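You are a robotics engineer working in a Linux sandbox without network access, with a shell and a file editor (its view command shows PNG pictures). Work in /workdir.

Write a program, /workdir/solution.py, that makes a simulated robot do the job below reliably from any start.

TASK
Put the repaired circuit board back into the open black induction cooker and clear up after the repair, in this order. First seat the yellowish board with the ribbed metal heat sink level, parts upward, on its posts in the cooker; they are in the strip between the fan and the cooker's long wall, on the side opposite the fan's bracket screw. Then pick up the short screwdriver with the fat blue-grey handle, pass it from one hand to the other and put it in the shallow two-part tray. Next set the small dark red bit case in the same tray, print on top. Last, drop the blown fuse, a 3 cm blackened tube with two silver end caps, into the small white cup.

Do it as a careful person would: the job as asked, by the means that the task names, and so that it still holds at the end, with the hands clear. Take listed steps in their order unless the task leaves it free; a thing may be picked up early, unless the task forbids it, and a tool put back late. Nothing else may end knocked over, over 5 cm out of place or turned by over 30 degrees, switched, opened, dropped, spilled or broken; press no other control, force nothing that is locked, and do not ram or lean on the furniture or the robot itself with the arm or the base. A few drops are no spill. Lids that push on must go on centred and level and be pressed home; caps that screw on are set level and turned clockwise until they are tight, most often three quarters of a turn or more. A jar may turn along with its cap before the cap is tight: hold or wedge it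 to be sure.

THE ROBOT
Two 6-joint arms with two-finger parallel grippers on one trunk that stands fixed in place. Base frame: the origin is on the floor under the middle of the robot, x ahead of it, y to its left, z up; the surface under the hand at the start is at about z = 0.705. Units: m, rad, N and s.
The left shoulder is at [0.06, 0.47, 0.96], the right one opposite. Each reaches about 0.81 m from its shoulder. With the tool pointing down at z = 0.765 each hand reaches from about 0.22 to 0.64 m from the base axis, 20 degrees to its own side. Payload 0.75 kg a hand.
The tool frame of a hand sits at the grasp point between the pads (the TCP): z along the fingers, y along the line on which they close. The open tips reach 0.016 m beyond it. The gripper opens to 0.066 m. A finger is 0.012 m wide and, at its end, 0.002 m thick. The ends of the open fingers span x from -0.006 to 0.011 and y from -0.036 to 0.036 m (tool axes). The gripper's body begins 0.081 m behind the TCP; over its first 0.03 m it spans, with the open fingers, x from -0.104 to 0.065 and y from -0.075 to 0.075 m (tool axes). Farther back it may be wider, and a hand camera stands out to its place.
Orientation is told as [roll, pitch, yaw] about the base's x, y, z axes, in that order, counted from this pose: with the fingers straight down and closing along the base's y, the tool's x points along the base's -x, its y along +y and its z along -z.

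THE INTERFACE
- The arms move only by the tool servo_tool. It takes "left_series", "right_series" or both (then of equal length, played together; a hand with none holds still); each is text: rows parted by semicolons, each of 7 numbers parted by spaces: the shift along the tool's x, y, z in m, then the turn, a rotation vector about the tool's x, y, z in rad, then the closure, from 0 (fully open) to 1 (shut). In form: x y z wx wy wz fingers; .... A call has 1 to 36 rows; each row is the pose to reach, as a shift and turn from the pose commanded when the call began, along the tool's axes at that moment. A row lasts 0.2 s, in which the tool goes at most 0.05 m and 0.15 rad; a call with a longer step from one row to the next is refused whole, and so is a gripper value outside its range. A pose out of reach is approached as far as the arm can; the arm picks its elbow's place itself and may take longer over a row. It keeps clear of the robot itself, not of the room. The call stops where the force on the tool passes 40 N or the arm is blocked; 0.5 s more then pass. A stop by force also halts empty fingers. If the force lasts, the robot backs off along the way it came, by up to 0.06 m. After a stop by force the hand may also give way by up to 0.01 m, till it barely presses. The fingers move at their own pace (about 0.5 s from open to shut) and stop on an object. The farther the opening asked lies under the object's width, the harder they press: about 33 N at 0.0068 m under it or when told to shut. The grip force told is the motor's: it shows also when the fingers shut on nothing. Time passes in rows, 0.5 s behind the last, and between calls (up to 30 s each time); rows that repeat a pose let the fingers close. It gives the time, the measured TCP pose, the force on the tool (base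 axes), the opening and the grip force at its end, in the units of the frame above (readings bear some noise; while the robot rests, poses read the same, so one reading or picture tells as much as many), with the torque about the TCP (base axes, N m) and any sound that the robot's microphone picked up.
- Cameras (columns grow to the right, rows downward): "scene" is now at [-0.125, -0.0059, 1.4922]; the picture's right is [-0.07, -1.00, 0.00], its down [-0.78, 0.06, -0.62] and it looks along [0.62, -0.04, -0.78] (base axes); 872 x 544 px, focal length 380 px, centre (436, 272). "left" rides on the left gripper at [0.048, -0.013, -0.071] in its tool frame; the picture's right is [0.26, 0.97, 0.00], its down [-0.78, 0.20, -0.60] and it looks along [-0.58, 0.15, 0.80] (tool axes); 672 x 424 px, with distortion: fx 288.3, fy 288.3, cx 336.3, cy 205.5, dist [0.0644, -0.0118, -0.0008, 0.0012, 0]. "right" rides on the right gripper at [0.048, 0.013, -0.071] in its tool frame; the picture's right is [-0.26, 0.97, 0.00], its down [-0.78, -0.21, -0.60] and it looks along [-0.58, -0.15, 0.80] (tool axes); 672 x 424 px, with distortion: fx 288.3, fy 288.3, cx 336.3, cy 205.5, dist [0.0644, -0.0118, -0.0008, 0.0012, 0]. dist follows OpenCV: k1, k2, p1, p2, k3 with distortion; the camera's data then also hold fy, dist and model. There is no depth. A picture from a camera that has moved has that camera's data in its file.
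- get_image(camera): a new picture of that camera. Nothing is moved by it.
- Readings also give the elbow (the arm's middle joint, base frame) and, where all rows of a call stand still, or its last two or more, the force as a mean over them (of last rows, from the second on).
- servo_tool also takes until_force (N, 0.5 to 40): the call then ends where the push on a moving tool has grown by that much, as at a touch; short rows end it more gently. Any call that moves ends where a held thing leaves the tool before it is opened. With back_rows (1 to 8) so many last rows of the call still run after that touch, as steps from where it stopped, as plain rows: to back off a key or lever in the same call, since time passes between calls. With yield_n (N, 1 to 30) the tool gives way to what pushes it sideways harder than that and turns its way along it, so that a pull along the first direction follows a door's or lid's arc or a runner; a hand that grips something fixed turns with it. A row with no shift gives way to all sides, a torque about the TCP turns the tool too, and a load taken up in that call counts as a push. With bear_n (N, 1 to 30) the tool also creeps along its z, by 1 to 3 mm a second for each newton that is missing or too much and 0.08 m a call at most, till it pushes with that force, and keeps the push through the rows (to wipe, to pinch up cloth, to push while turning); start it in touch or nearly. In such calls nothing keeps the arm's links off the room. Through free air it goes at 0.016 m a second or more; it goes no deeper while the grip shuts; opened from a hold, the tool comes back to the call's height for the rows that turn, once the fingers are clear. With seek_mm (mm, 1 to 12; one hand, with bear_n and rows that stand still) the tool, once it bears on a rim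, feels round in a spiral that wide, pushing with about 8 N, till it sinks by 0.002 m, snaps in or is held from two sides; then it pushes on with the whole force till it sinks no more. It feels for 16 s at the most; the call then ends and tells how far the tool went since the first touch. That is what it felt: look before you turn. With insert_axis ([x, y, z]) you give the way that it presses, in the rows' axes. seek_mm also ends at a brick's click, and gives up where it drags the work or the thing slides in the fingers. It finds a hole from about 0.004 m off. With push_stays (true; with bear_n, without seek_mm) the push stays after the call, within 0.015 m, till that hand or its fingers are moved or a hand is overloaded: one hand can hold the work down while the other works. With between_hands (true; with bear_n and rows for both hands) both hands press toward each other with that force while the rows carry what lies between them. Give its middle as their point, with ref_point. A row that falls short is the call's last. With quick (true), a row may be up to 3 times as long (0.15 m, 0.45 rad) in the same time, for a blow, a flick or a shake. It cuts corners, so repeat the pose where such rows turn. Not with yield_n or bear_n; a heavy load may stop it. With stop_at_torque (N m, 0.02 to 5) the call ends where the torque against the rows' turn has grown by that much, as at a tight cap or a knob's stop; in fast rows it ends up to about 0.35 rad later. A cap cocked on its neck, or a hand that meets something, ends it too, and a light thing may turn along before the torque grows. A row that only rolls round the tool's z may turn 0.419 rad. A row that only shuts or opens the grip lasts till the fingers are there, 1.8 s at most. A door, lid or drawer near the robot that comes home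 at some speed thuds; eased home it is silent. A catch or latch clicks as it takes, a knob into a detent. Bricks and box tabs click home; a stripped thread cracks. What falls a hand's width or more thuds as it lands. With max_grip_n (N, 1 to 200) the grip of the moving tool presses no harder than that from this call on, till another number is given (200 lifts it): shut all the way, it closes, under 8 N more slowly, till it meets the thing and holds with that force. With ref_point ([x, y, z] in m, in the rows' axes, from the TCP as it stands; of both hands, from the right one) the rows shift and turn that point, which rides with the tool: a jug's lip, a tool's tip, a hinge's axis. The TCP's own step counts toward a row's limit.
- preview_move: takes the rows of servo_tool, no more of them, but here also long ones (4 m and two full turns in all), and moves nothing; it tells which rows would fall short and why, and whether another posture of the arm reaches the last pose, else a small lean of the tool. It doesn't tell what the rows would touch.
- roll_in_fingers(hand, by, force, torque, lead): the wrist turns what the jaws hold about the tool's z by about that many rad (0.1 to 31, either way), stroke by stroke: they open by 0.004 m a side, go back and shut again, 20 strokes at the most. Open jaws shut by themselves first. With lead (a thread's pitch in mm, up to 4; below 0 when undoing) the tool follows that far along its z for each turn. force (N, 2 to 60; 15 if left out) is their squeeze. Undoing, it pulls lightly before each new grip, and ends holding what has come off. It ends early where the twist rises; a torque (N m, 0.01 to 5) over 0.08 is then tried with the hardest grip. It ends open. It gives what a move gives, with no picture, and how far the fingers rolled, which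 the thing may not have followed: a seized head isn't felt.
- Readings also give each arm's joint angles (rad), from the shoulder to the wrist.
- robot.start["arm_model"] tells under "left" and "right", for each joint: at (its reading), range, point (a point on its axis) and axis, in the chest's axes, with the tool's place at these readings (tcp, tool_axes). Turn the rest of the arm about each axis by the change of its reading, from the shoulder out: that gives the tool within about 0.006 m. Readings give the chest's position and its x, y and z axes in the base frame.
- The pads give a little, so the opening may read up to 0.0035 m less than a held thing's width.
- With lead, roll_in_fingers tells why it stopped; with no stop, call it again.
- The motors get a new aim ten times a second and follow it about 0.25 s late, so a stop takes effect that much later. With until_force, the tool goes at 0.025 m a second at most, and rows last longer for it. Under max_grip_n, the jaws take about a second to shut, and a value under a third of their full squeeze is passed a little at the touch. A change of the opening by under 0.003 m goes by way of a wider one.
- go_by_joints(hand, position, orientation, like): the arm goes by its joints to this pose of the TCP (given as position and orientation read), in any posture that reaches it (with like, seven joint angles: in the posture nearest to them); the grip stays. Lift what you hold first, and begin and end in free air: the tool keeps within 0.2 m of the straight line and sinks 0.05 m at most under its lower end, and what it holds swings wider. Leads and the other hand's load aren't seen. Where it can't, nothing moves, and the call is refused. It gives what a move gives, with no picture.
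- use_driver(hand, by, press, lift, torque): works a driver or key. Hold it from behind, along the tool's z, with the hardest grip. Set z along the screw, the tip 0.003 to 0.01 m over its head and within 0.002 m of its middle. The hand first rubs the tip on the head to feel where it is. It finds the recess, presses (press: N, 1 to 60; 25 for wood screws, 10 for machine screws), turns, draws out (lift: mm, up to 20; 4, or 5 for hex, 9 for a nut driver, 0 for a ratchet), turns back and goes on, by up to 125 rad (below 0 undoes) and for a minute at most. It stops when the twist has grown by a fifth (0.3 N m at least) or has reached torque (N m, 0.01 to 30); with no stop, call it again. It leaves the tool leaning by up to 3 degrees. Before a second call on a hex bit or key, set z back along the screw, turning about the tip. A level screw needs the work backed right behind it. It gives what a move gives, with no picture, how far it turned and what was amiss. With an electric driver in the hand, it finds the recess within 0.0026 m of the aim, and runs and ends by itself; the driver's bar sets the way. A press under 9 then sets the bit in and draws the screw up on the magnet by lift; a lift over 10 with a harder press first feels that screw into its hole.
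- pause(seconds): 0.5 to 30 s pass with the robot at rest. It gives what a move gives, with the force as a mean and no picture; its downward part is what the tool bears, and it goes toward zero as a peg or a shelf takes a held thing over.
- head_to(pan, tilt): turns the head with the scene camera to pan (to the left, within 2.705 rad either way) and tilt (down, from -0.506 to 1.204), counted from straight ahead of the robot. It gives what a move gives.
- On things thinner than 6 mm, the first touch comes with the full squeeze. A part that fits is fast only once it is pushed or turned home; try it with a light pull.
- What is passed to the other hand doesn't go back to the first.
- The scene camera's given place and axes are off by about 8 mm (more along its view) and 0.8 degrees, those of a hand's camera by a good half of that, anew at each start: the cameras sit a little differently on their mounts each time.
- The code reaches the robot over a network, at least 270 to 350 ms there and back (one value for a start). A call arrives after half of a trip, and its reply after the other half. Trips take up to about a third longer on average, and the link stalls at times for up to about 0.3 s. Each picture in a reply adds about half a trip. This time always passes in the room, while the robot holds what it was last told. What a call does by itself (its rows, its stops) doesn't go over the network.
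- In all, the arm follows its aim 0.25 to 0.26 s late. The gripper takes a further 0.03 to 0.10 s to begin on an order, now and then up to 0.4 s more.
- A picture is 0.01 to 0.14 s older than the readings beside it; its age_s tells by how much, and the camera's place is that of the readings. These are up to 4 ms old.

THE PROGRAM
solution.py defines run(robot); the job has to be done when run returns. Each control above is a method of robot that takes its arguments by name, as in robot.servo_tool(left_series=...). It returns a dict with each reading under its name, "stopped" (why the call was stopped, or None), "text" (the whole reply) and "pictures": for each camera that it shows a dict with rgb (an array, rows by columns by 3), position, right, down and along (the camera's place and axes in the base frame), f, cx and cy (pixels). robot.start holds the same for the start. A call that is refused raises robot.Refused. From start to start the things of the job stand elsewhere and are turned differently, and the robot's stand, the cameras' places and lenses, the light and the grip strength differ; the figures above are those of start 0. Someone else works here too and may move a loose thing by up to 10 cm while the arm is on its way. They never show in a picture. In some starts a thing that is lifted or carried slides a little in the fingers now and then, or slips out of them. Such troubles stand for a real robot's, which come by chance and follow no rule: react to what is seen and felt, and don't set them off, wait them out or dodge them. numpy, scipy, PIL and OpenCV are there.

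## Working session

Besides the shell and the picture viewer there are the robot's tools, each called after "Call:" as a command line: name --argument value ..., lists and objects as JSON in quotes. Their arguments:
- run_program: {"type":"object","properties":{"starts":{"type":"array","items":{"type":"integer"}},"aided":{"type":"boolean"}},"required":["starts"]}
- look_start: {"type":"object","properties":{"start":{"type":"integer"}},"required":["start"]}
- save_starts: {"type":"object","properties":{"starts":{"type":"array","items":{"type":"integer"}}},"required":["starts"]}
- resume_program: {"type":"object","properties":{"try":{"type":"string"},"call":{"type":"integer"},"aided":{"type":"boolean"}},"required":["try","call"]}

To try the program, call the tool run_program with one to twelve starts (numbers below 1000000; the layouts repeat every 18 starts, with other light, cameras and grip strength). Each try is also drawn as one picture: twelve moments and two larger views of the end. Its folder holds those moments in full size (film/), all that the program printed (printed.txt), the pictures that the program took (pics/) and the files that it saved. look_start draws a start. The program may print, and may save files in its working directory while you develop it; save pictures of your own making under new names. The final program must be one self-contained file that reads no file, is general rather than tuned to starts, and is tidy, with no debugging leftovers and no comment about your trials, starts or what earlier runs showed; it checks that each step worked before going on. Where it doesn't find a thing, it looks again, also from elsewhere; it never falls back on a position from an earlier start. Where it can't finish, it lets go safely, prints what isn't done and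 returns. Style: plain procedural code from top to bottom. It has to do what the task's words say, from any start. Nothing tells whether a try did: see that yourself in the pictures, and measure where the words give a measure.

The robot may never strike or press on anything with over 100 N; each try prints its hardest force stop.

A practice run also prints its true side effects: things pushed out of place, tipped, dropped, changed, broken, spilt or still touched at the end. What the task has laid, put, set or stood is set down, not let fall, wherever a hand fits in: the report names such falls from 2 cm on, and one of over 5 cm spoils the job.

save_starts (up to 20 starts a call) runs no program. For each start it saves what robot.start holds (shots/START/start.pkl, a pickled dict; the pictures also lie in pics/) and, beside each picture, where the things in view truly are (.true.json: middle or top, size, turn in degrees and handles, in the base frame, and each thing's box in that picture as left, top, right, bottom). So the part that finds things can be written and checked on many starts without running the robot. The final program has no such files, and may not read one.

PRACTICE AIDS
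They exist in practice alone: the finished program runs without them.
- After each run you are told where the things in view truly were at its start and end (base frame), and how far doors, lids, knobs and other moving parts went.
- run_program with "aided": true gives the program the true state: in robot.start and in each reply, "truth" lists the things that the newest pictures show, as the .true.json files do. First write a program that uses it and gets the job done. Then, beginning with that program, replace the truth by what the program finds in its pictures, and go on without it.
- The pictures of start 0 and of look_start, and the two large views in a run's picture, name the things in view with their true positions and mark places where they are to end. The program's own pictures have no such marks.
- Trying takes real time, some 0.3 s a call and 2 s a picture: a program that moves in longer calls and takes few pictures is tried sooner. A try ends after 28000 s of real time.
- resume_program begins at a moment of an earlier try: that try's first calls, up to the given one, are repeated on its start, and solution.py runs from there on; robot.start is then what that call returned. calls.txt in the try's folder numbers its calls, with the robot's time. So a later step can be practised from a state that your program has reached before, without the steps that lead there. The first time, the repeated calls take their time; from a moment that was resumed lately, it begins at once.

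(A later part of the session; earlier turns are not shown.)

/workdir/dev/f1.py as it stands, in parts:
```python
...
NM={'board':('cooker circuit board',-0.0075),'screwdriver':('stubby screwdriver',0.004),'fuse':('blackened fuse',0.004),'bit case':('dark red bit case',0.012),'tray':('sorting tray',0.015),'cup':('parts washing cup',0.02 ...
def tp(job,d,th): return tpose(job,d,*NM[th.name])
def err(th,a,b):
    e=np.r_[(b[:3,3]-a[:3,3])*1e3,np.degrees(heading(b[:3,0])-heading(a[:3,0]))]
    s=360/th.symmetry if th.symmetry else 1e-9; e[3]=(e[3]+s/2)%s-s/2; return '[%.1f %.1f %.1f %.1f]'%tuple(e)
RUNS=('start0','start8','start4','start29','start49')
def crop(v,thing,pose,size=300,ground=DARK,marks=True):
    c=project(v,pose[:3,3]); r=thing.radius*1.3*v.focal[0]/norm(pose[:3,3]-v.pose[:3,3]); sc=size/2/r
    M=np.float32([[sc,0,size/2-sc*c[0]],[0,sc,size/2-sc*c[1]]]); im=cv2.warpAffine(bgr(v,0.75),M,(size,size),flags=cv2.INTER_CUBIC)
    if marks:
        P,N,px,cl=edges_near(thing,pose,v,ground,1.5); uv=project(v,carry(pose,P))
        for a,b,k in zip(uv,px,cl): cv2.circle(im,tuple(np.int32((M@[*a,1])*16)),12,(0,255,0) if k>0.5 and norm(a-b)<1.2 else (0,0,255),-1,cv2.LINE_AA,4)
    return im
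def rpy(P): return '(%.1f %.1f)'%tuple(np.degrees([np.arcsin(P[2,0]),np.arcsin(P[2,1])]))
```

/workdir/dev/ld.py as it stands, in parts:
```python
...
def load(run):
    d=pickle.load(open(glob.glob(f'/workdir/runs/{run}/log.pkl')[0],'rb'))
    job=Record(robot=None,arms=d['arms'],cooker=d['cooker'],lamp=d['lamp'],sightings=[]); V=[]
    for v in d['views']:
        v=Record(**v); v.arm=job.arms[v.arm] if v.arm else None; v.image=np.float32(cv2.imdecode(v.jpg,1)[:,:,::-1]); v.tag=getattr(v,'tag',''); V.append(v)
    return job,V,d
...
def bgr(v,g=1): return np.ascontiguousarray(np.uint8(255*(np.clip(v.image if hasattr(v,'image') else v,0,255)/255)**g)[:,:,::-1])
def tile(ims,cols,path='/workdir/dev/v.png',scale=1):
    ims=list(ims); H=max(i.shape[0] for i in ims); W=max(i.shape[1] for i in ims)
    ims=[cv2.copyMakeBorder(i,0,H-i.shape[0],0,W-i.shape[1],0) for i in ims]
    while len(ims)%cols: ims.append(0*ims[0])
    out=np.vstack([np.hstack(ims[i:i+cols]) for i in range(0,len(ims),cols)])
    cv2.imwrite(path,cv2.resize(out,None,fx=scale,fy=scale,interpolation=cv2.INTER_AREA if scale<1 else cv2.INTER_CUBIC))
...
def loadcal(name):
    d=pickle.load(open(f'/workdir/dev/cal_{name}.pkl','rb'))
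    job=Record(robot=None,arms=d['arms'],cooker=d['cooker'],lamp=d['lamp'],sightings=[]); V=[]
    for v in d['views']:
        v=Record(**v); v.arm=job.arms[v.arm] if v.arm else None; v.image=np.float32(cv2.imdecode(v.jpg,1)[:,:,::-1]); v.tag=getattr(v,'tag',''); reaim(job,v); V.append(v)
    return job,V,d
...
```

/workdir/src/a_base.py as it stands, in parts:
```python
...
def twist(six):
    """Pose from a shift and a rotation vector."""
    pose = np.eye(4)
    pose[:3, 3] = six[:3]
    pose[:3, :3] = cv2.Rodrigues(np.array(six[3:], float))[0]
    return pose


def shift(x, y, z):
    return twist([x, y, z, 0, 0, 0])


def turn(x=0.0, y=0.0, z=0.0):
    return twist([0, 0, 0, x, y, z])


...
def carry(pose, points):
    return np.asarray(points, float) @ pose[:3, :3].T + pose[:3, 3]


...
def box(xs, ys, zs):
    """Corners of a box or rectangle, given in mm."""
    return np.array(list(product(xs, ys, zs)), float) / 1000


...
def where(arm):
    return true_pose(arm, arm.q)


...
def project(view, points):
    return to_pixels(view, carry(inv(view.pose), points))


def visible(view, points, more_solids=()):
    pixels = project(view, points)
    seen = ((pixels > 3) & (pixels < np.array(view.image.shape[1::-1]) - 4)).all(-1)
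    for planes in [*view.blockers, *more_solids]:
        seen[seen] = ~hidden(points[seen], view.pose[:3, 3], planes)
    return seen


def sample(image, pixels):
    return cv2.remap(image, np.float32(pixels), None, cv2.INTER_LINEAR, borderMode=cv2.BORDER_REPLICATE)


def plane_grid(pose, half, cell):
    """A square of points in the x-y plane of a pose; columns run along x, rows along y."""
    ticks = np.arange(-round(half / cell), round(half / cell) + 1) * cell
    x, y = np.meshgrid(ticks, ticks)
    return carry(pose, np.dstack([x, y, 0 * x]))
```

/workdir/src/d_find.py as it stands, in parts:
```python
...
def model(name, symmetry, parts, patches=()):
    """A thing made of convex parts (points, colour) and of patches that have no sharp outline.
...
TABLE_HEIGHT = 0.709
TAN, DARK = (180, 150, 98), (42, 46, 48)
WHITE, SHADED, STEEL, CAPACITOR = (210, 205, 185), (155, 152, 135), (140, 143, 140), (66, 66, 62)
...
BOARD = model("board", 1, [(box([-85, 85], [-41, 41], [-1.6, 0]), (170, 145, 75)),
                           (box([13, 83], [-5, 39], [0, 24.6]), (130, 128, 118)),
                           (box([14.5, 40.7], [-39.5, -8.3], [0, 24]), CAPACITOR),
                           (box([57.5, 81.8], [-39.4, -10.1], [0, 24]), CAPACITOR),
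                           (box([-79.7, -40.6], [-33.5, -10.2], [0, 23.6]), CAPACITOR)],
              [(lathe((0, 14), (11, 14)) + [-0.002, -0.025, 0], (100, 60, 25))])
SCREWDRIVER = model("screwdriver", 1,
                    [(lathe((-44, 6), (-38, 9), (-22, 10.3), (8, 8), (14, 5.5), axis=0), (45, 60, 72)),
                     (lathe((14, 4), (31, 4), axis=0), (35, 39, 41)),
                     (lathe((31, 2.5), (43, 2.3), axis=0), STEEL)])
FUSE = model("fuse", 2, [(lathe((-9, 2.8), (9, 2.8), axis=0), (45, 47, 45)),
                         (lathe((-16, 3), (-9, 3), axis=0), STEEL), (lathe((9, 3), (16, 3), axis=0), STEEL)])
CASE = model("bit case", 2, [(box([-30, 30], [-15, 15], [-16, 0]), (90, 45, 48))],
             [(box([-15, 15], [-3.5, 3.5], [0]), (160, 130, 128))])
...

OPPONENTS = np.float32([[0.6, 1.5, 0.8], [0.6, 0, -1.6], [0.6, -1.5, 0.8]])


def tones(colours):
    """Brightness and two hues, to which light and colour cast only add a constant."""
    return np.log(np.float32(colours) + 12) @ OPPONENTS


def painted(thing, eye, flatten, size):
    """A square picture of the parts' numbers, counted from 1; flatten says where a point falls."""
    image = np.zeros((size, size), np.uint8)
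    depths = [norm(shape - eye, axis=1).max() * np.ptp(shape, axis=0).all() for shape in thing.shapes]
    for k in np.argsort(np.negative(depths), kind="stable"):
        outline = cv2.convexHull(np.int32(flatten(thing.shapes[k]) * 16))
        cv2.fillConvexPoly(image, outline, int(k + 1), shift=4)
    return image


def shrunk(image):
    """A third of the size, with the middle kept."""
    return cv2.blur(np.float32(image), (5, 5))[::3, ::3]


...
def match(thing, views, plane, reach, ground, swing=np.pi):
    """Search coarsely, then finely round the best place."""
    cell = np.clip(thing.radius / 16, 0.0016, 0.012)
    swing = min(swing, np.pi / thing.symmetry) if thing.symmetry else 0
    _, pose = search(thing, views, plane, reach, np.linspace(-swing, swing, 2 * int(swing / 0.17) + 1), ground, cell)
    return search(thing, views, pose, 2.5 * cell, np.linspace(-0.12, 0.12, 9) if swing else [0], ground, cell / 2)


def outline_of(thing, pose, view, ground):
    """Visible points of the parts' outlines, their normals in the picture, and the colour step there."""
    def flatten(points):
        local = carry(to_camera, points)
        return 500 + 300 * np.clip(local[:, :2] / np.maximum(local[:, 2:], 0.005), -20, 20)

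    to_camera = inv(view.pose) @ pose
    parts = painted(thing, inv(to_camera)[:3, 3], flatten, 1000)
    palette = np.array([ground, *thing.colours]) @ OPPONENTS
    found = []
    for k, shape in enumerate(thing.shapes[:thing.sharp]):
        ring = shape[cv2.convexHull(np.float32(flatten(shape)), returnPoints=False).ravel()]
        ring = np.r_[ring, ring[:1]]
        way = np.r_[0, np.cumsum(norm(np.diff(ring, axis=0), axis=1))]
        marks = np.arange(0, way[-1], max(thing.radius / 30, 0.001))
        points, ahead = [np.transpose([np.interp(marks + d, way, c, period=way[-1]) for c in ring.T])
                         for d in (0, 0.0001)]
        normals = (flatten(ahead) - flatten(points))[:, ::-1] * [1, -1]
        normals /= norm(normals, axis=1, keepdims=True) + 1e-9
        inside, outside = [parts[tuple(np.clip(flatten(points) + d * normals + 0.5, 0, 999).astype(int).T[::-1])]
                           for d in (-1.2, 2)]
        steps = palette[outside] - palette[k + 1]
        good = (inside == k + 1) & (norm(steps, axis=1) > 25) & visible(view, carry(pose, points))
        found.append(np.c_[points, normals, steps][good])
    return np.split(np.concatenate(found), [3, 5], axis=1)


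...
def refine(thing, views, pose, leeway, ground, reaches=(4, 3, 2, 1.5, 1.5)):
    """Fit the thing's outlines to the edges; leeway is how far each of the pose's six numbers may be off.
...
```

View /workdir/dev/v.png

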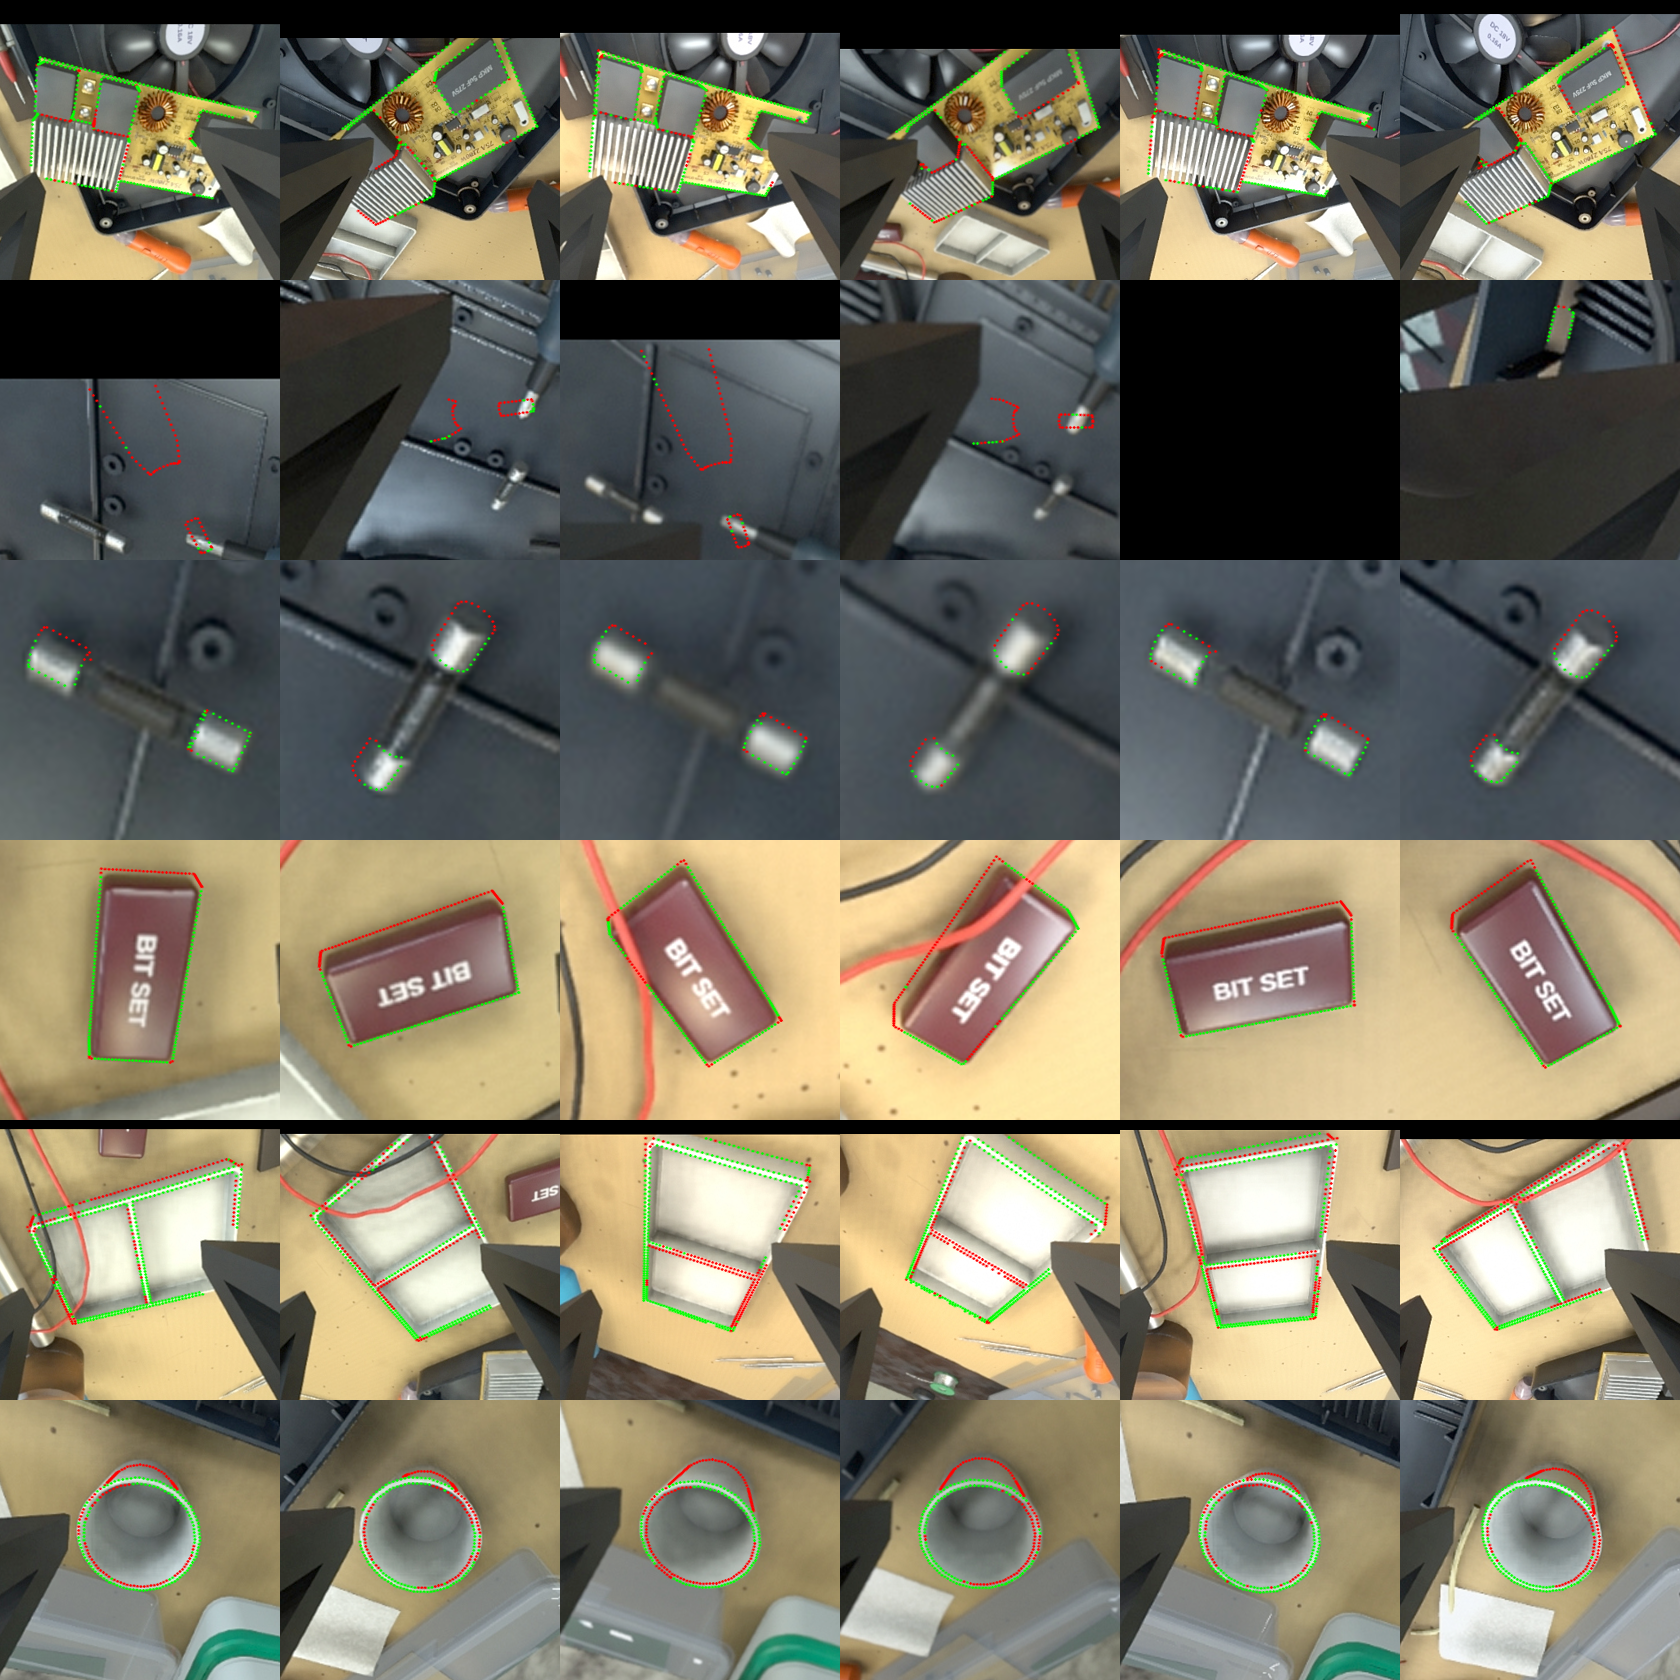

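```bash
cd /workdir; cat > dev/f6.py <<'EOF'
exec(open('/workdir/dev/f1.py').read())
ims=[]
for nm in RUNS:
    job,V,d=loadcal(nm); th=SCREWDRIVER; vs=[v for v in V if v.tag==NM[th.name][0]]; P=tp(job,d,th)
    for v in vs:
        g=plane_grid(P,0.08,0.0008); I=cv2.GaussianBlur(sample(v.image,project(v,g)),(0,0),1.2)[50:150]; T=tones(I); T-=np.median(T.reshape(-1,3),0)
        ims+=[bgr(I,0.6)]+[cv2.cvtColor(np.uint8(np.clip(128+T[...,c]*k,0,255)),cv2.COLOR_GRAY2BGR) for c,k in ((0,60),(1,-250),(2,500))]
        if v is vs[0]: print(nm,I[45:55,60:105].mean((0,1)),T[45:55,60:105].mean((0,1)),T[10:90,130:190].std((0,1)),T[:30,50:100].std((0,1)))
tile(ims,8)
EOF
python dev/f6.py
```

```text
start0 [55.98 70.78 80.98] [ 0.39 -0.26 -0.01] [0.41 0.11 0.02] [0.48 0.17 0.02]
start8 [63.47 75.49 84.03] [ 0.53 -0.24 -0.03] [0.42 0.15 0.02] [0.55 0.18 0.03]
start4 [54.93 68.64 76.95] [ 0.6  -0.18 -0.03] [0.45 0.16 0.02] [0.32 0.21 0.03]
start29 [58.94 71.45 79.34] [ 0.32 -0.23 -0.03] [0.45 0.14 0.02] [0.57 0.17 0.02]
start49 [60.49 77.31 91.16] [ 0.27 -0.28 -0.03] [0.47 0.14 0.01] [0.62 0.16 0.02]
```

View /workdir/dev/v.png

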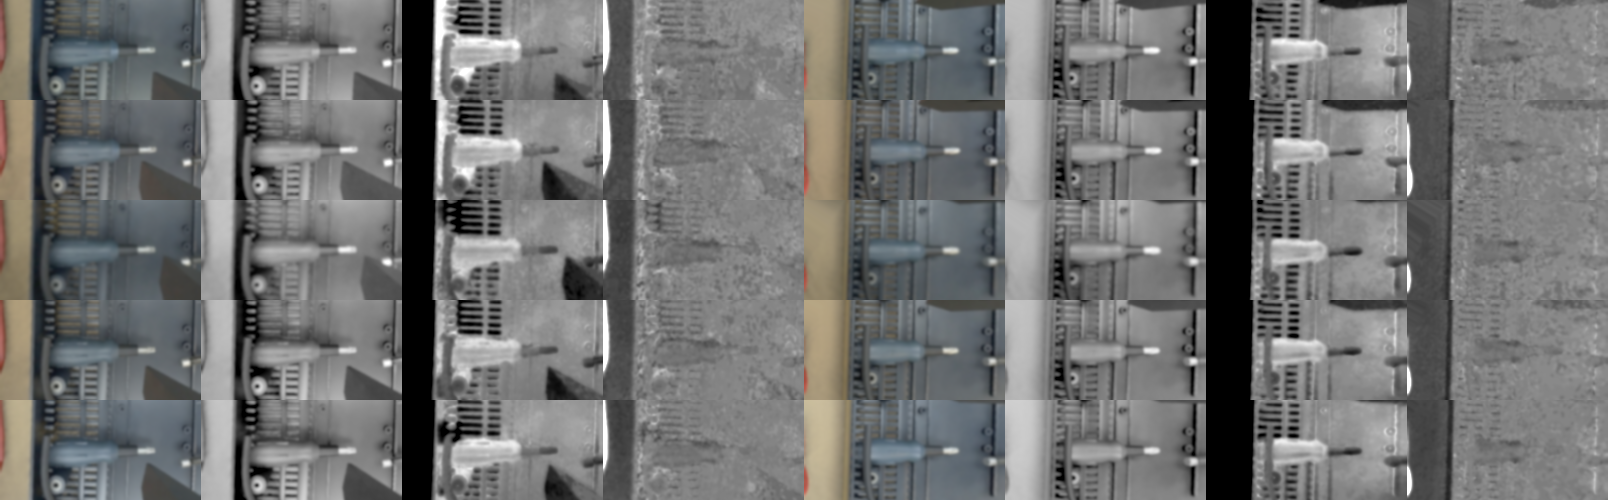

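```bash
cd /workdir; cat > dev/f7.py <<'EOF'
exec(open('/workdir/dev/f1.py').read())
PAR=Record()
def tones(colours): return np.log(np.float32(colours) + PAR.off) @ PAR.M
def pattern_of(thing, yaw, eye, size, cell, ground):
    def flatten(points):
        points = carry(turn(z=yaw), points)
        return 3 * size + 3 / cell * (eye + (points - eye) * eye[2] / (eye[2] - points[:, 2:]))[:, :2]
    parts = painted(thing, carry(turn(z=-yaw), eye), flatten, 6 * size + 1)
    weight = shrunk(np.where(parts>0,1,PAR.ring*(cv2.dilate(parts, cv2.getStructuringElement(cv2.MORPH_ELLIPSE, (PAR.w, PAR.w))) > 0)))
    pattern = tones(shrunk(np.array([ground, *thing.colours])[parts]))
    return pattern - np.average(pattern.reshape(-1, 3), 0, weight.ravel()), weight
def smap(thing, views, plane, reach, yaws, ground, cell):
    def summed(layer, kernel): return cv2.filter2D(layer, -1, kernel)[size:-size, size:-size]
    size, steps = int(1.35 * thing.radius / cell) + 4, round(reach / cell)
    grid = plane_grid(plane, (size + steps) * cell, cell / 3)
    shared, total, cover = np.zeros((3, len(yaws), 2 * steps + 1, 2 * steps + 1))
    for view in views:
        seen = np.float32(visible(view, grid[::3, ::3]))
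        picture = tones(shrunk(sample(view.image, project(view, grid)))) * seen[..., None]
        layers = np.dstack([seen, picture, (picture**2).sum(2)])
        for k, yaw in enumerate(yaws):
            pattern, weight = pattern_of(thing, yaw, (inv(plane) @ view.pose)[:3, 3], size, cell, ground)
            count, *sums, squares = np.moveaxis(summed(layers, weight), 2, 0)
            count = np.maximum(count, 1); cover[k]=np.maximum(cover[k],count/weight.sum())
            power = weight * (pattern**2).sum(2)
            total[k] += squares + 0.9 * summed(seen, power) + 0.1 * power.sum()
            for c in range(3):
                shown = summed(seen, weight * pattern[..., c])
                shared[k] += 2 * (summed(picture[..., c], weight * pattern[..., c]) - shown * sums[c] / count)
                total[k] -= (sums[c]**2 + shown**2) / count
    return shared/total*np.sqrt(cover), grid[::3,::3][size:-size,size:-size]
F=pickle.load(open('dev/fits.pkl','rb')); D={nm:loadcal(nm) for nm in RUNS}
for nm,(job,V,d) in D.items():
    s,p=(0,None); F['screwdriver',nm]=tp(job,d,SCREWDRIVER)
def test(things,scene=False):
  for th in things:
    o=[]
    for nm,(job,V,d) in D.items():
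        if (th.name,nm) not in F: continue
        P=F[th.name,nm]; vs=[v for v in V if v.tag==NM[th.name][0]]; g=DARK if th in (BOARD,SCREWDRIVER,FUSE) else TAN
        cell = np.clip(th.radius / 16, 0.0016, 0.012); swing = np.pi / th.symmetry if th.symmetry else 0; yaws=np.linspace(-swing, swing, 2 * int(swing / 0.17) + 1)
        v=V[0] if scene else vs[len(o)%len(vs)]
        S,G=smap(th,[v],shift(*P[:3,3]) if not scene else shift(*job.cooker[:2,3],P[2,3])@shift(0.03,-0.08,0),0.3 if scene else 0.12,yaws,g,cell)
        near=norm(G[...,:2]-P[:2,3],axis=2)<(0.03 if scene else 0.006)+th.radius*0.3; S=S.max(0); o.append((S[near].max(),S[~near].max()))
    print('  %-12s'%th.name,'scene' if scene else 'hand ',' '.join('%.2f/%.2f'%x for x in o),' margin %.2f'%min(a-b for a,b in o))
def M(l,a,b): return np.float32([[l,a,b],[l,0,-2*b],[l,-a,b]])
if __name__=='__main__':
  for PAR.M,PAR.off,PAR.ring,PAR.w in eval(sys.argv[1]):
    print(PAR.M[0],PAR.off,PAR.ring,PAR.w); test((SCREWDRIVER,FUSE,CASE,TRAY,CUP)); test((BOARD,CASE,TRAY,CUP),True)
EOF
export OMP_NUM_THREADS=1 OPENBLAS_NUM_THREADS=1; python dev/f7.py "[(M(.3,2,2),12,1,15),(M(.3,2,2),12,.4,15)]" > /tmp/a.txt & python dev/f7.py "[(M(.3,3,2),20,.4,15),(M(.3,1.4,1.4),20,.25,21)]" > /tmp/b.txt; wait; cat /tmp/a.txt /tmp/b.txt
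```

```text
[0.3 2.  2. ] 12 1 15
  screwdriver  hand  0.54/0.43 0.46/0.46 0.53/0.45 0.43/0.44 0.48/0.45  margin -0.01
  fuse         hand  0.78/0.61 0.59/0.62 0.80/0.62 0.57/0.57 0.74/0.61  margin -0.03
  bit case     hand  0.79/0.42 0.78/0.39 0.73/0.36 0.79/0.31 0.72/0.30  margin 0.36
  tray         hand  0.71/0.43 0.76/0.41 0.84/0.48 0.73/0.46 0.74/0.46  margin 0.27
  cup          hand  0.77/0.59 0.70/0.45 0.75/0.59 0.58/0.44 0.82/0.61  margin 0.14
  board        scene 0.43/0.53 0.57/0.49 0.50/0.51 0.32/0.49 0.27/0.52  margin -0.26
  bit case     scene 0.69/0.32 0.64/0.35 0.61/0.33 0.61/0.33 0.65/0.26  margin 0.28
  tray         scene 0.84/0.45 0.80/0.42 0.93/0.46 0.84/0.43 0.85/0.43  margin 0.38
  cup          scene 0.55/0.43 0.53/0.57 0.54/0.65 0.51/0.68 0.57/0.44  margin -0.17
[0.3 2.  2. ] 12 0.4 15
  screwdriver  hand  0.58/0.50 0.54/0.53 0.57/0.53 0.51/0.52 0.52/0.52  margin -0.01
  fuse         hand  0.80/0.67 0.58/0.69 0.81/0.68 0.57/0.65 0.77/0.66  margin -0.12
  bit case     hand  0.75/0.32 0.73/0.33 0.69/0.28 0.74/0.27 0.68/0.29  margin 0.40
  tray         hand  0.65/0.39 0.76/0.34 0.80/0.41 0.67/0.37 0.69/0.42  margin 0.26
  cup          hand  0.75/0.58 0.68/0.44 0.74/0.60 0.57/0.47 0.80/0.62  margin 0.11
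  board        scene 0.44/0.59 0.59/0.50 0.55/0.56 0.33/0.55 0.29/0.58  margin -0.30
  bit case     scene 0.63/0.31 0.59/0.35 0.55/0.35 0.55/0.33 0.60/0.25  margin 0.20
  tray         scene 0.78/0.42 0.79/0.39 0.91/0.43 0.79/0.41 0.81/0.41  margin 0.36
  cup          scene 0.54/0.42 0.51/0.50 0.53/0.56 0.50/0.60 0.56/0.42  margin -0.10
[0.3 3.  2. ] 20 0.4 15
  screwdriver  hand  0.67/0.55 0.57/0.56 0.65/0.58 0.54/0.56 0.61/0.58  margin -0.01
  fuse         hand  0.79/0.62 0.57/0.69 0.78/0.62 0.54/0.64 0.75/0.63  margin -0.12
  bit case     hand  0.76/0.33 0.71/0.36 0.66/0.33 0.71/0.28 0.68/0.28  margin 0.33
  tray         hand  0.70/0.42 0.80/0.37 0.83/0.46 0.71/0.39 0.74/0.47  margin 0.27
  cup          hand  0.80/0.63 0.72/0.47 0.77/0.64 0.62/0.48 0.85/0.66  margin 0.14
  board        scene 0.48/0.64 0.60/0.58 0.55/0.63 0.33/0.61 0.38/0.64  margin -0.29
  bit case     scene 0.64/0.27 0.61/0.36 0.54/0.32 0.57/0.32 0.61/0.27  margin 0.22
  tray         scene 0.83/0.48 0.83/0.47 0.93/0.48 0.83/0.47 0.85/0.46  margin 0.34
  cup          scene 0.57/0.46 0.56/0.53 0.57/0.59 0.53/0.63 0.59/0.46  margin -0.10
[0.3 1.4 1.4] 20 0.25 21
  screwdriver  hand  0.54/0.49 0.50/0.50 0.55/0.52 0.47/0.49 0.49/0.49  margin -0.01
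  fuse         hand  0.82/0.71 0.61/0.71 0.84/0.73 0.60/0.67 0.79/0.70  margin -0.10
  bit case     hand  0.74/0.31 0.73/0.34 0.70/0.28 0.74/0.33 0.66/0.27  margin 0.39
  tray         hand  0.60/0.36 0.70/0.31 0.75/0.37 0.66/0.34 0.66/0.38  margin 0.24
  cup          hand  0.67/0.52 0.61/0.41 0.67/0.54 0.50/0.45 0.73/0.58  margin 0.05
  board        scene 0.49/0.53 0.60/0.51 0.58/0.50 0.41/0.53 0.33/0.53  margin -0.19
  bit case     scene 0.65/0.32 0.61/0.42 0.58/0.43 0.58/0.41 0.61/0.33  margin 0.15
  tray         scene 0.74/0.34 0.75/0.33 0.88/0.37 0.76/0.34 0.78/0.38  margin 0.40
  cup          scene 0.51/0.39 0.47/0.49 0.51/0.54 0.48/0.57 0.55/0.39  margin -0.09
```

```bash
cd /workdir; python - <<'EOF'
s=open('src/d_find.py').read()
a=s.index('OPPONENTS ='); b=s.index('def painted')
s=s[:a]+'''OPPONENTS = np.float32([[0.6, 1.5, 0.8], [0.6, 0, -1.6], [0.6, -1.5, 0.8]])
TONE_WEIGHTS = np.float32([0.5, 1.6, 2.5])
# How much an offset in brightness, or in a hue, counts against a match.
TONE_OFFSETS = [0.03, 0.25, 0.1]


def tones(colours):
    """Brightness and two hues, to which light and colour cast only add a constant."""
    return np.log(np.float32(colours) + 18) @ OPPONENTS * TONE_WEIGHTS


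'''+s[b:]
a=s.index('def pattern_of'); b=s.index('def outline_of')
s=s[:a]+'''def pattern_of(thing, yaw, eye, size, cell, ground):
    """The turned thing's tones as the eye sees them in the plane of its origin, and their weights."""
    def flatten(points):
        points = carry(turn(z=yaw), points)
        return 3 * size + 3 / cell * (eye + (points - eye) * eye[2] / (eye[2] - points[:, 2:]))[:, :2]

    parts = painted(thing, carry(turn(z=-yaw), eye), flatten, 6 * size + 1)
    around = cv2.dilate(parts, cv2.getStructuringElement(cv2.MORPH_ELLIPSE, (15, 15)))
    return tones(shrunk(np.array([ground, *thing.colours])[parts])), shrunk(0.3 * (parts > 0) + 0.7 * (around > 0))


def search(thing, views, plane, reach, yaws, ground, cell):
    """Poses with their origin in this plane where the thing matches, best first, with scores up to 1."""
    def summed(layer, kernel):
        return cv2.filter2D(layer, -1, kernel)[size:-size, size:-size]

    size, steps = int(1.35 * thing.radius / cell) + 4, round(reach / cell)
    grid = plane_grid(plane, (size + steps) * cell, cell / 3)
    shared, total, cover = np.zeros((3, len(yaws), 2 * steps + 1, 2 * steps + 1))
    for view in views:
        seen = np.float32(visible(view, grid[::3, ::3]))
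        picture = tones(shrunk(sample(view.image, project(view, grid)))) * seen[..., None]
        layers = np.dstack([seen, picture, (picture**2).sum(2)])
        for k, yaw in enumerate(yaws):
            pattern, weight = pattern_of(thing, yaw, (inv(plane) @ view.pose)[:3, 3], size, cell, ground)
            mean = (pattern * weight[..., None]).sum((0, 1)) / weight.sum()
            pattern -= mean
            count, *sums, squares = np.moveaxis(summed(layers, weight), 2, 0)
            count = np.maximum(count, 1)
            cover[k] = np.maximum(cover[k], count / weight.sum())
            power = weight * (pattern**2).sum(2)
            total[k] += squares + 0.9 * summed(seen, power) + 0.1 * power.sum()
            for c, offset in enumerate(TONE_OFFSETS):
                shown = summed(seen, weight * pattern[..., c])
                shared[k] += 2 * (summed(picture[..., c], weight * pattern[..., c]) - shown * sums[c] / count)
                total[k] += (offset * (sums[c] - shown - mean[c] * count)**2 - sums[c]**2 - shown**2) / count
    scores = shared / total * np.sqrt(cover)
    best = scores.max(0)
    peaks = sorted(np.argwhere(best == cv2.dilate(best, np.ones((9, 9)))), key=lambda at: -best[tuple(at)])
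    return [(best[y, x], plane @ twist([(x - steps) * cell, (y - steps) * cell, 0, 0, 0, yaws[scores[:, y, x].argmax()]]))
            for y, x in peaks[:4]]


def matches(thing, views, plane, reach, ground, swing=np.pi):
    """Search coarsely, then finely round the best places."""
    cell = np.clip(thing.radius / 16, 0.0016, 0.012)
    swing = min(swing, np.pi / thing.symmetry) if thing.symmetry else 0
    found = search(thing, views, plane, reach, np.linspace(-swing, swing, 2 * int(swing / 0.17) + 1), ground, cell)
    yaws = np.linspace(-0.12, 0.12, 7) if swing else [0]
    return [search(thing, views, pose, 2 * cell, yaws, ground, cell * 0.6)[0]
            for score, pose in found if score >= found[0][0] - 0.22]


'''+s[b:]
s=s.replace('''CASE = model("bit case", 2, [(box([-30, 30], [-15, 15], [-16, 0]), (90, 45, 48))],''','''CASE = model("bit case", 2, [(np.r_[box([-30, 30], [-15, 15], [-14, -1]), box([-29, 29], [-14, 14], [-16, 0])],
                              (90, 45, 48))],''')
s=s.replace("(45, 60, 72)","(50, 66, 78)").replace("(35, 39, 41)","(42, 46, 47)").replace("(42, 46, 48)","(46, 50, 52)")
open('src/d_find.py','w').write(s)
EOF
cat > dev/f8.py <<'EOF'
exec(open('/workdir/dev/f1.py').read())
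rng=np.random.default_rng(0); D={nm:loadcal(nm) for nm in RUNS}; ims=[]
for th in eval(sys.argv[1]):
  print(th.name)
  for nm,(job,V,d) in D.items():
    n=NM[th.name][0]; vs=[v for v in V if v.tag==n]
    if not vs: continue
    g=DARK if th in (BOARD,SCREWDRIVER,FUSE) else TAN; P=tp(job,d,th); o=[]; t=time.time()
    for use in ([vs[0]],[vs[-1]],vs[:2]):
        R=[]
        for s,q in matches(th,use,shift(*(P[:3,3]+[*rng.uniform(-.05,.05,2),0])),0.11,g):
            e,r=refine(th,use,q,np.array([.003,.003,.002,.01,.01 if th is not FUSE else 0.3,.05]),g); R.append((s,e,r,norm(r[:3,3]-P[:3,3])<0.012))
        T=[x for x in R if x[3]]; Fa=sorted([x for x in R if not x[3]],key=lambda x:-x[0]-x[1])
        o.append(('%.2f %.2f'%T[0][:2] if T else 'MISS')+(' / %.2f %.2f'%Fa[0][:2] if Fa else ' '*12))
    print('  %-8s'%nm,' | '.join(o),err(th,P,T[0][2]) if T else '',rpy(T[0][2]) if T else '','%.0fs'%(time.time()-t))
    if T: ims+=[crop(v,th,T[0][2],280,g) for v in vs[:2]]
tile(ims,6,'dev/v%s.png'%sys.argv[2])
EOF
export OMP_NUM_THREADS=1 OPENBLAS_NUM_THREADS=1; python dev/f8.py "SCREWDRIVER,FUSE,CASE" "" > /tmp/a.txt & python dev/f8.py "BOARD,TRAY,CUP" 2 > /tmp/b.txt; wait; cat /tmp/a.txt /tmp/b.txt
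```

```text
screwdriver
  start0   0.60 0.49 / 0.49 0.49 | MISS / 0.54 0.25 | 0.54 0.53 / 0.51 0.43 [1.0 0.1 -0.4 -1.3] (-0.6 0.0) 15s
  start8   0.57 0.55 / 0.48 0.48 | 0.46 0.54 / 0.50 0.36 | 0.52 0.55 / 0.48 0.38 [-0.6 -0.6 -0.0 1.6] (-0.2 0.0) 14s
  start4   0.60 0.44 / 0.52 0.37 | 0.52 0.45 / 0.41 0.41 | 0.56 0.43 / 0.51 0.28 [0.8 0.1 0.1 -1.5] (-0.4 0.0) 14s
  start29  0.53 0.56 / 0.48 0.41 | 0.47 0.62 / 0.48 0.38 | 0.51 0.55 / 0.48 0.32 [0.9 0.4 -0.1 -1.5] (-0.5 0.0) 14s
  start49  0.56 0.61 / 0.52 0.32 | 0.47 0.60 / 0.50 0.36 | 0.52 0.55 / 0.51 0.39 [0.9 0.3 0.4 -1.2] (-0.4 0.0) 13s
fuse
  start0   0.80 0.64 / 0.62 0.35 | 0.52 0.39 / 0.63 0.33 | 0.63 0.58 / 0.55 0.33 [0.0 0.2 -1.7 -4.4] (-13.4 0.1) 9s
  start8   0.83 0.61 / 0.65 0.36 | 0.51 0.38 / 0.67 0.33 | 0.64 0.56 / 0.58 0.34 [-0.3 -0.7 -1.5 -3.5] (-14.3 0.2) 9s
  start4   0.82 0.56 / 0.61 0.37 | 0.56 0.32 / 0.59 0.38 | 0.66 0.51 / 0.54 0.39 [0.2 0.2 -1.9 -2.7] (-14.7 0.3) 10s
  start29  0.80 0.54 / 0.59 0.39 | 0.48 0.49 / 0.64 0.38 | 0.61 0.57 / 0.49 0.59 [0.2 0.3 -1.7 -3.8] (-14.1 0.1) 8s
  start49  0.76 0.52 / 0.59 0.63 | 0.52 0.51 / 0.51 0.48 | 0.63 0.53 / 0.53 0.43 [0.3 0.4 -1.2 -2.1] (-15.2 0.4) 10s
bit case
  start0   0.70 0.80             | 0.72 0.84             | 0.71 0.67             [-1.9 0.9 -2.5 0.3] (0.0 0.4) 6s
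  start8   0.72 0.83             | 0.68 0.83             | 0.70 0.69             [-0.9 0.6 -3.1 -0.5] (-0.3 -0.4) 5s
  start4   0.66 0.82             | 0.59 0.81             | 0.62 0.54             [-0.7 1.3 -2.8 -0.1] (-0.4 -0.3) 5s
  start29  0.64 0.85             | 0.68 0.77             | 0.65 0.50             [-0.8 1.7 -2.0 0.2] (-0.4 0.1) 5s
  start49  0.60 0.91             | 0.63 0.78             | 0.61 0.70             [-1.0 1.2 -2.3 -0.0] (-0.0 0.4) 5s
board
  start0   0.72 0.79 / 0.50 0.27 | 0.70 0.76 / 0.38 0.22 | 0.76 0.76 / 0.56 0.16 [-0.7 0.0 0.6 -0.6] (-0.2 0.0) 9s
  start8   0.64 0.78 / 0.39 0.13 | 0.68 0.77             | 0.69 0.73 / 0.47 0.10 [-0.8 -0.8 0.6 -0.6] (-0.3 0.1) 9s
  start4   0.72 0.85 / 0.45 0.24 | 0.66 0.68 / 0.45 0.10 | 0.74 0.85 / 0.54 0.17 [-0.5 0.1 0.9 -0.6] (-0.2 -0.1) 11s
  start29  0.58 0.78 / 0.44 0.21 | 0.62 0.79 / 0.35 0.17 | 0.69 0.73 / 0.53 0.13 [-0.8 0.3 1.0 -0.6] (-0.3 0.2) 10s
  start49  0.62 0.84 / 0.48 0.17 | 0.75 0.82 / 0.48 0.17 | 0.70 0.83 / 0.52 0.16 [-0.5 0.4 0.4 -0.5] (-0.1 0.1) 9s
tray
  start0   0.62 0.81             | 0.65 0.70             | 0.63 0.63             [-3.2 -0.6 0.0 -0.6] (0.1 1.8) 4s
  start8   0.74 0.78             | 0.79 0.64             | 0.75 0.58             [-2.8 -0.6 -0.1 0.1] (0.1 2.0) 4s
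  start4   0.85 0.60             | 0.83 0.75             | 0.84 0.63             [-2.6 -0.8 1.5 0.4] (-0.2 0.7) 4s
  start29  0.63 0.54             | 0.61 0.58             | 0.64 0.56             [-2.7 -0.2 1.1 -0.1] (0.2 1.1) 4s
  start49  0.70 0.56             | 0.68 0.59             | 0.70 0.58             [-2.3 -0.5 0.0 -0.5] (0.2 1.1) 4s
cup
  start0   0.72 0.55 / 0.47 0.10 | 0.82 0.57             | 0.76 0.50             [-1.3 -0.9 1.9 -0.0] (0.8 -0.6) 2s
  start8   0.66 0.56 / 0.37 0.19 | 0.69 0.63 / 0.29 0.11 | 0.67 0.54             [-1.4 -1.4 1.4 -0.0] (0.4 -0.8) 3s
  start4   0.71 0.54             | 0.78 0.62             | 0.74 0.47             [-1.5 -0.8 2.4 0.0] (0.8 -0.5) 2s
  start29  0.60 0.60 / 0.43 0.11 | 0.60 0.65 / 0.43 0.10 | 0.62 0.51 / 0.32 0.09 [-1.6 -0.2 1.6 -0.0] (0.2 -0.7) 3s
  start49  0.77 0.65             | 0.78 0.66             | 0.76 0.50             [-0.1 -0.6 2.5 0.0] (0.9 -1.1) 2s
```

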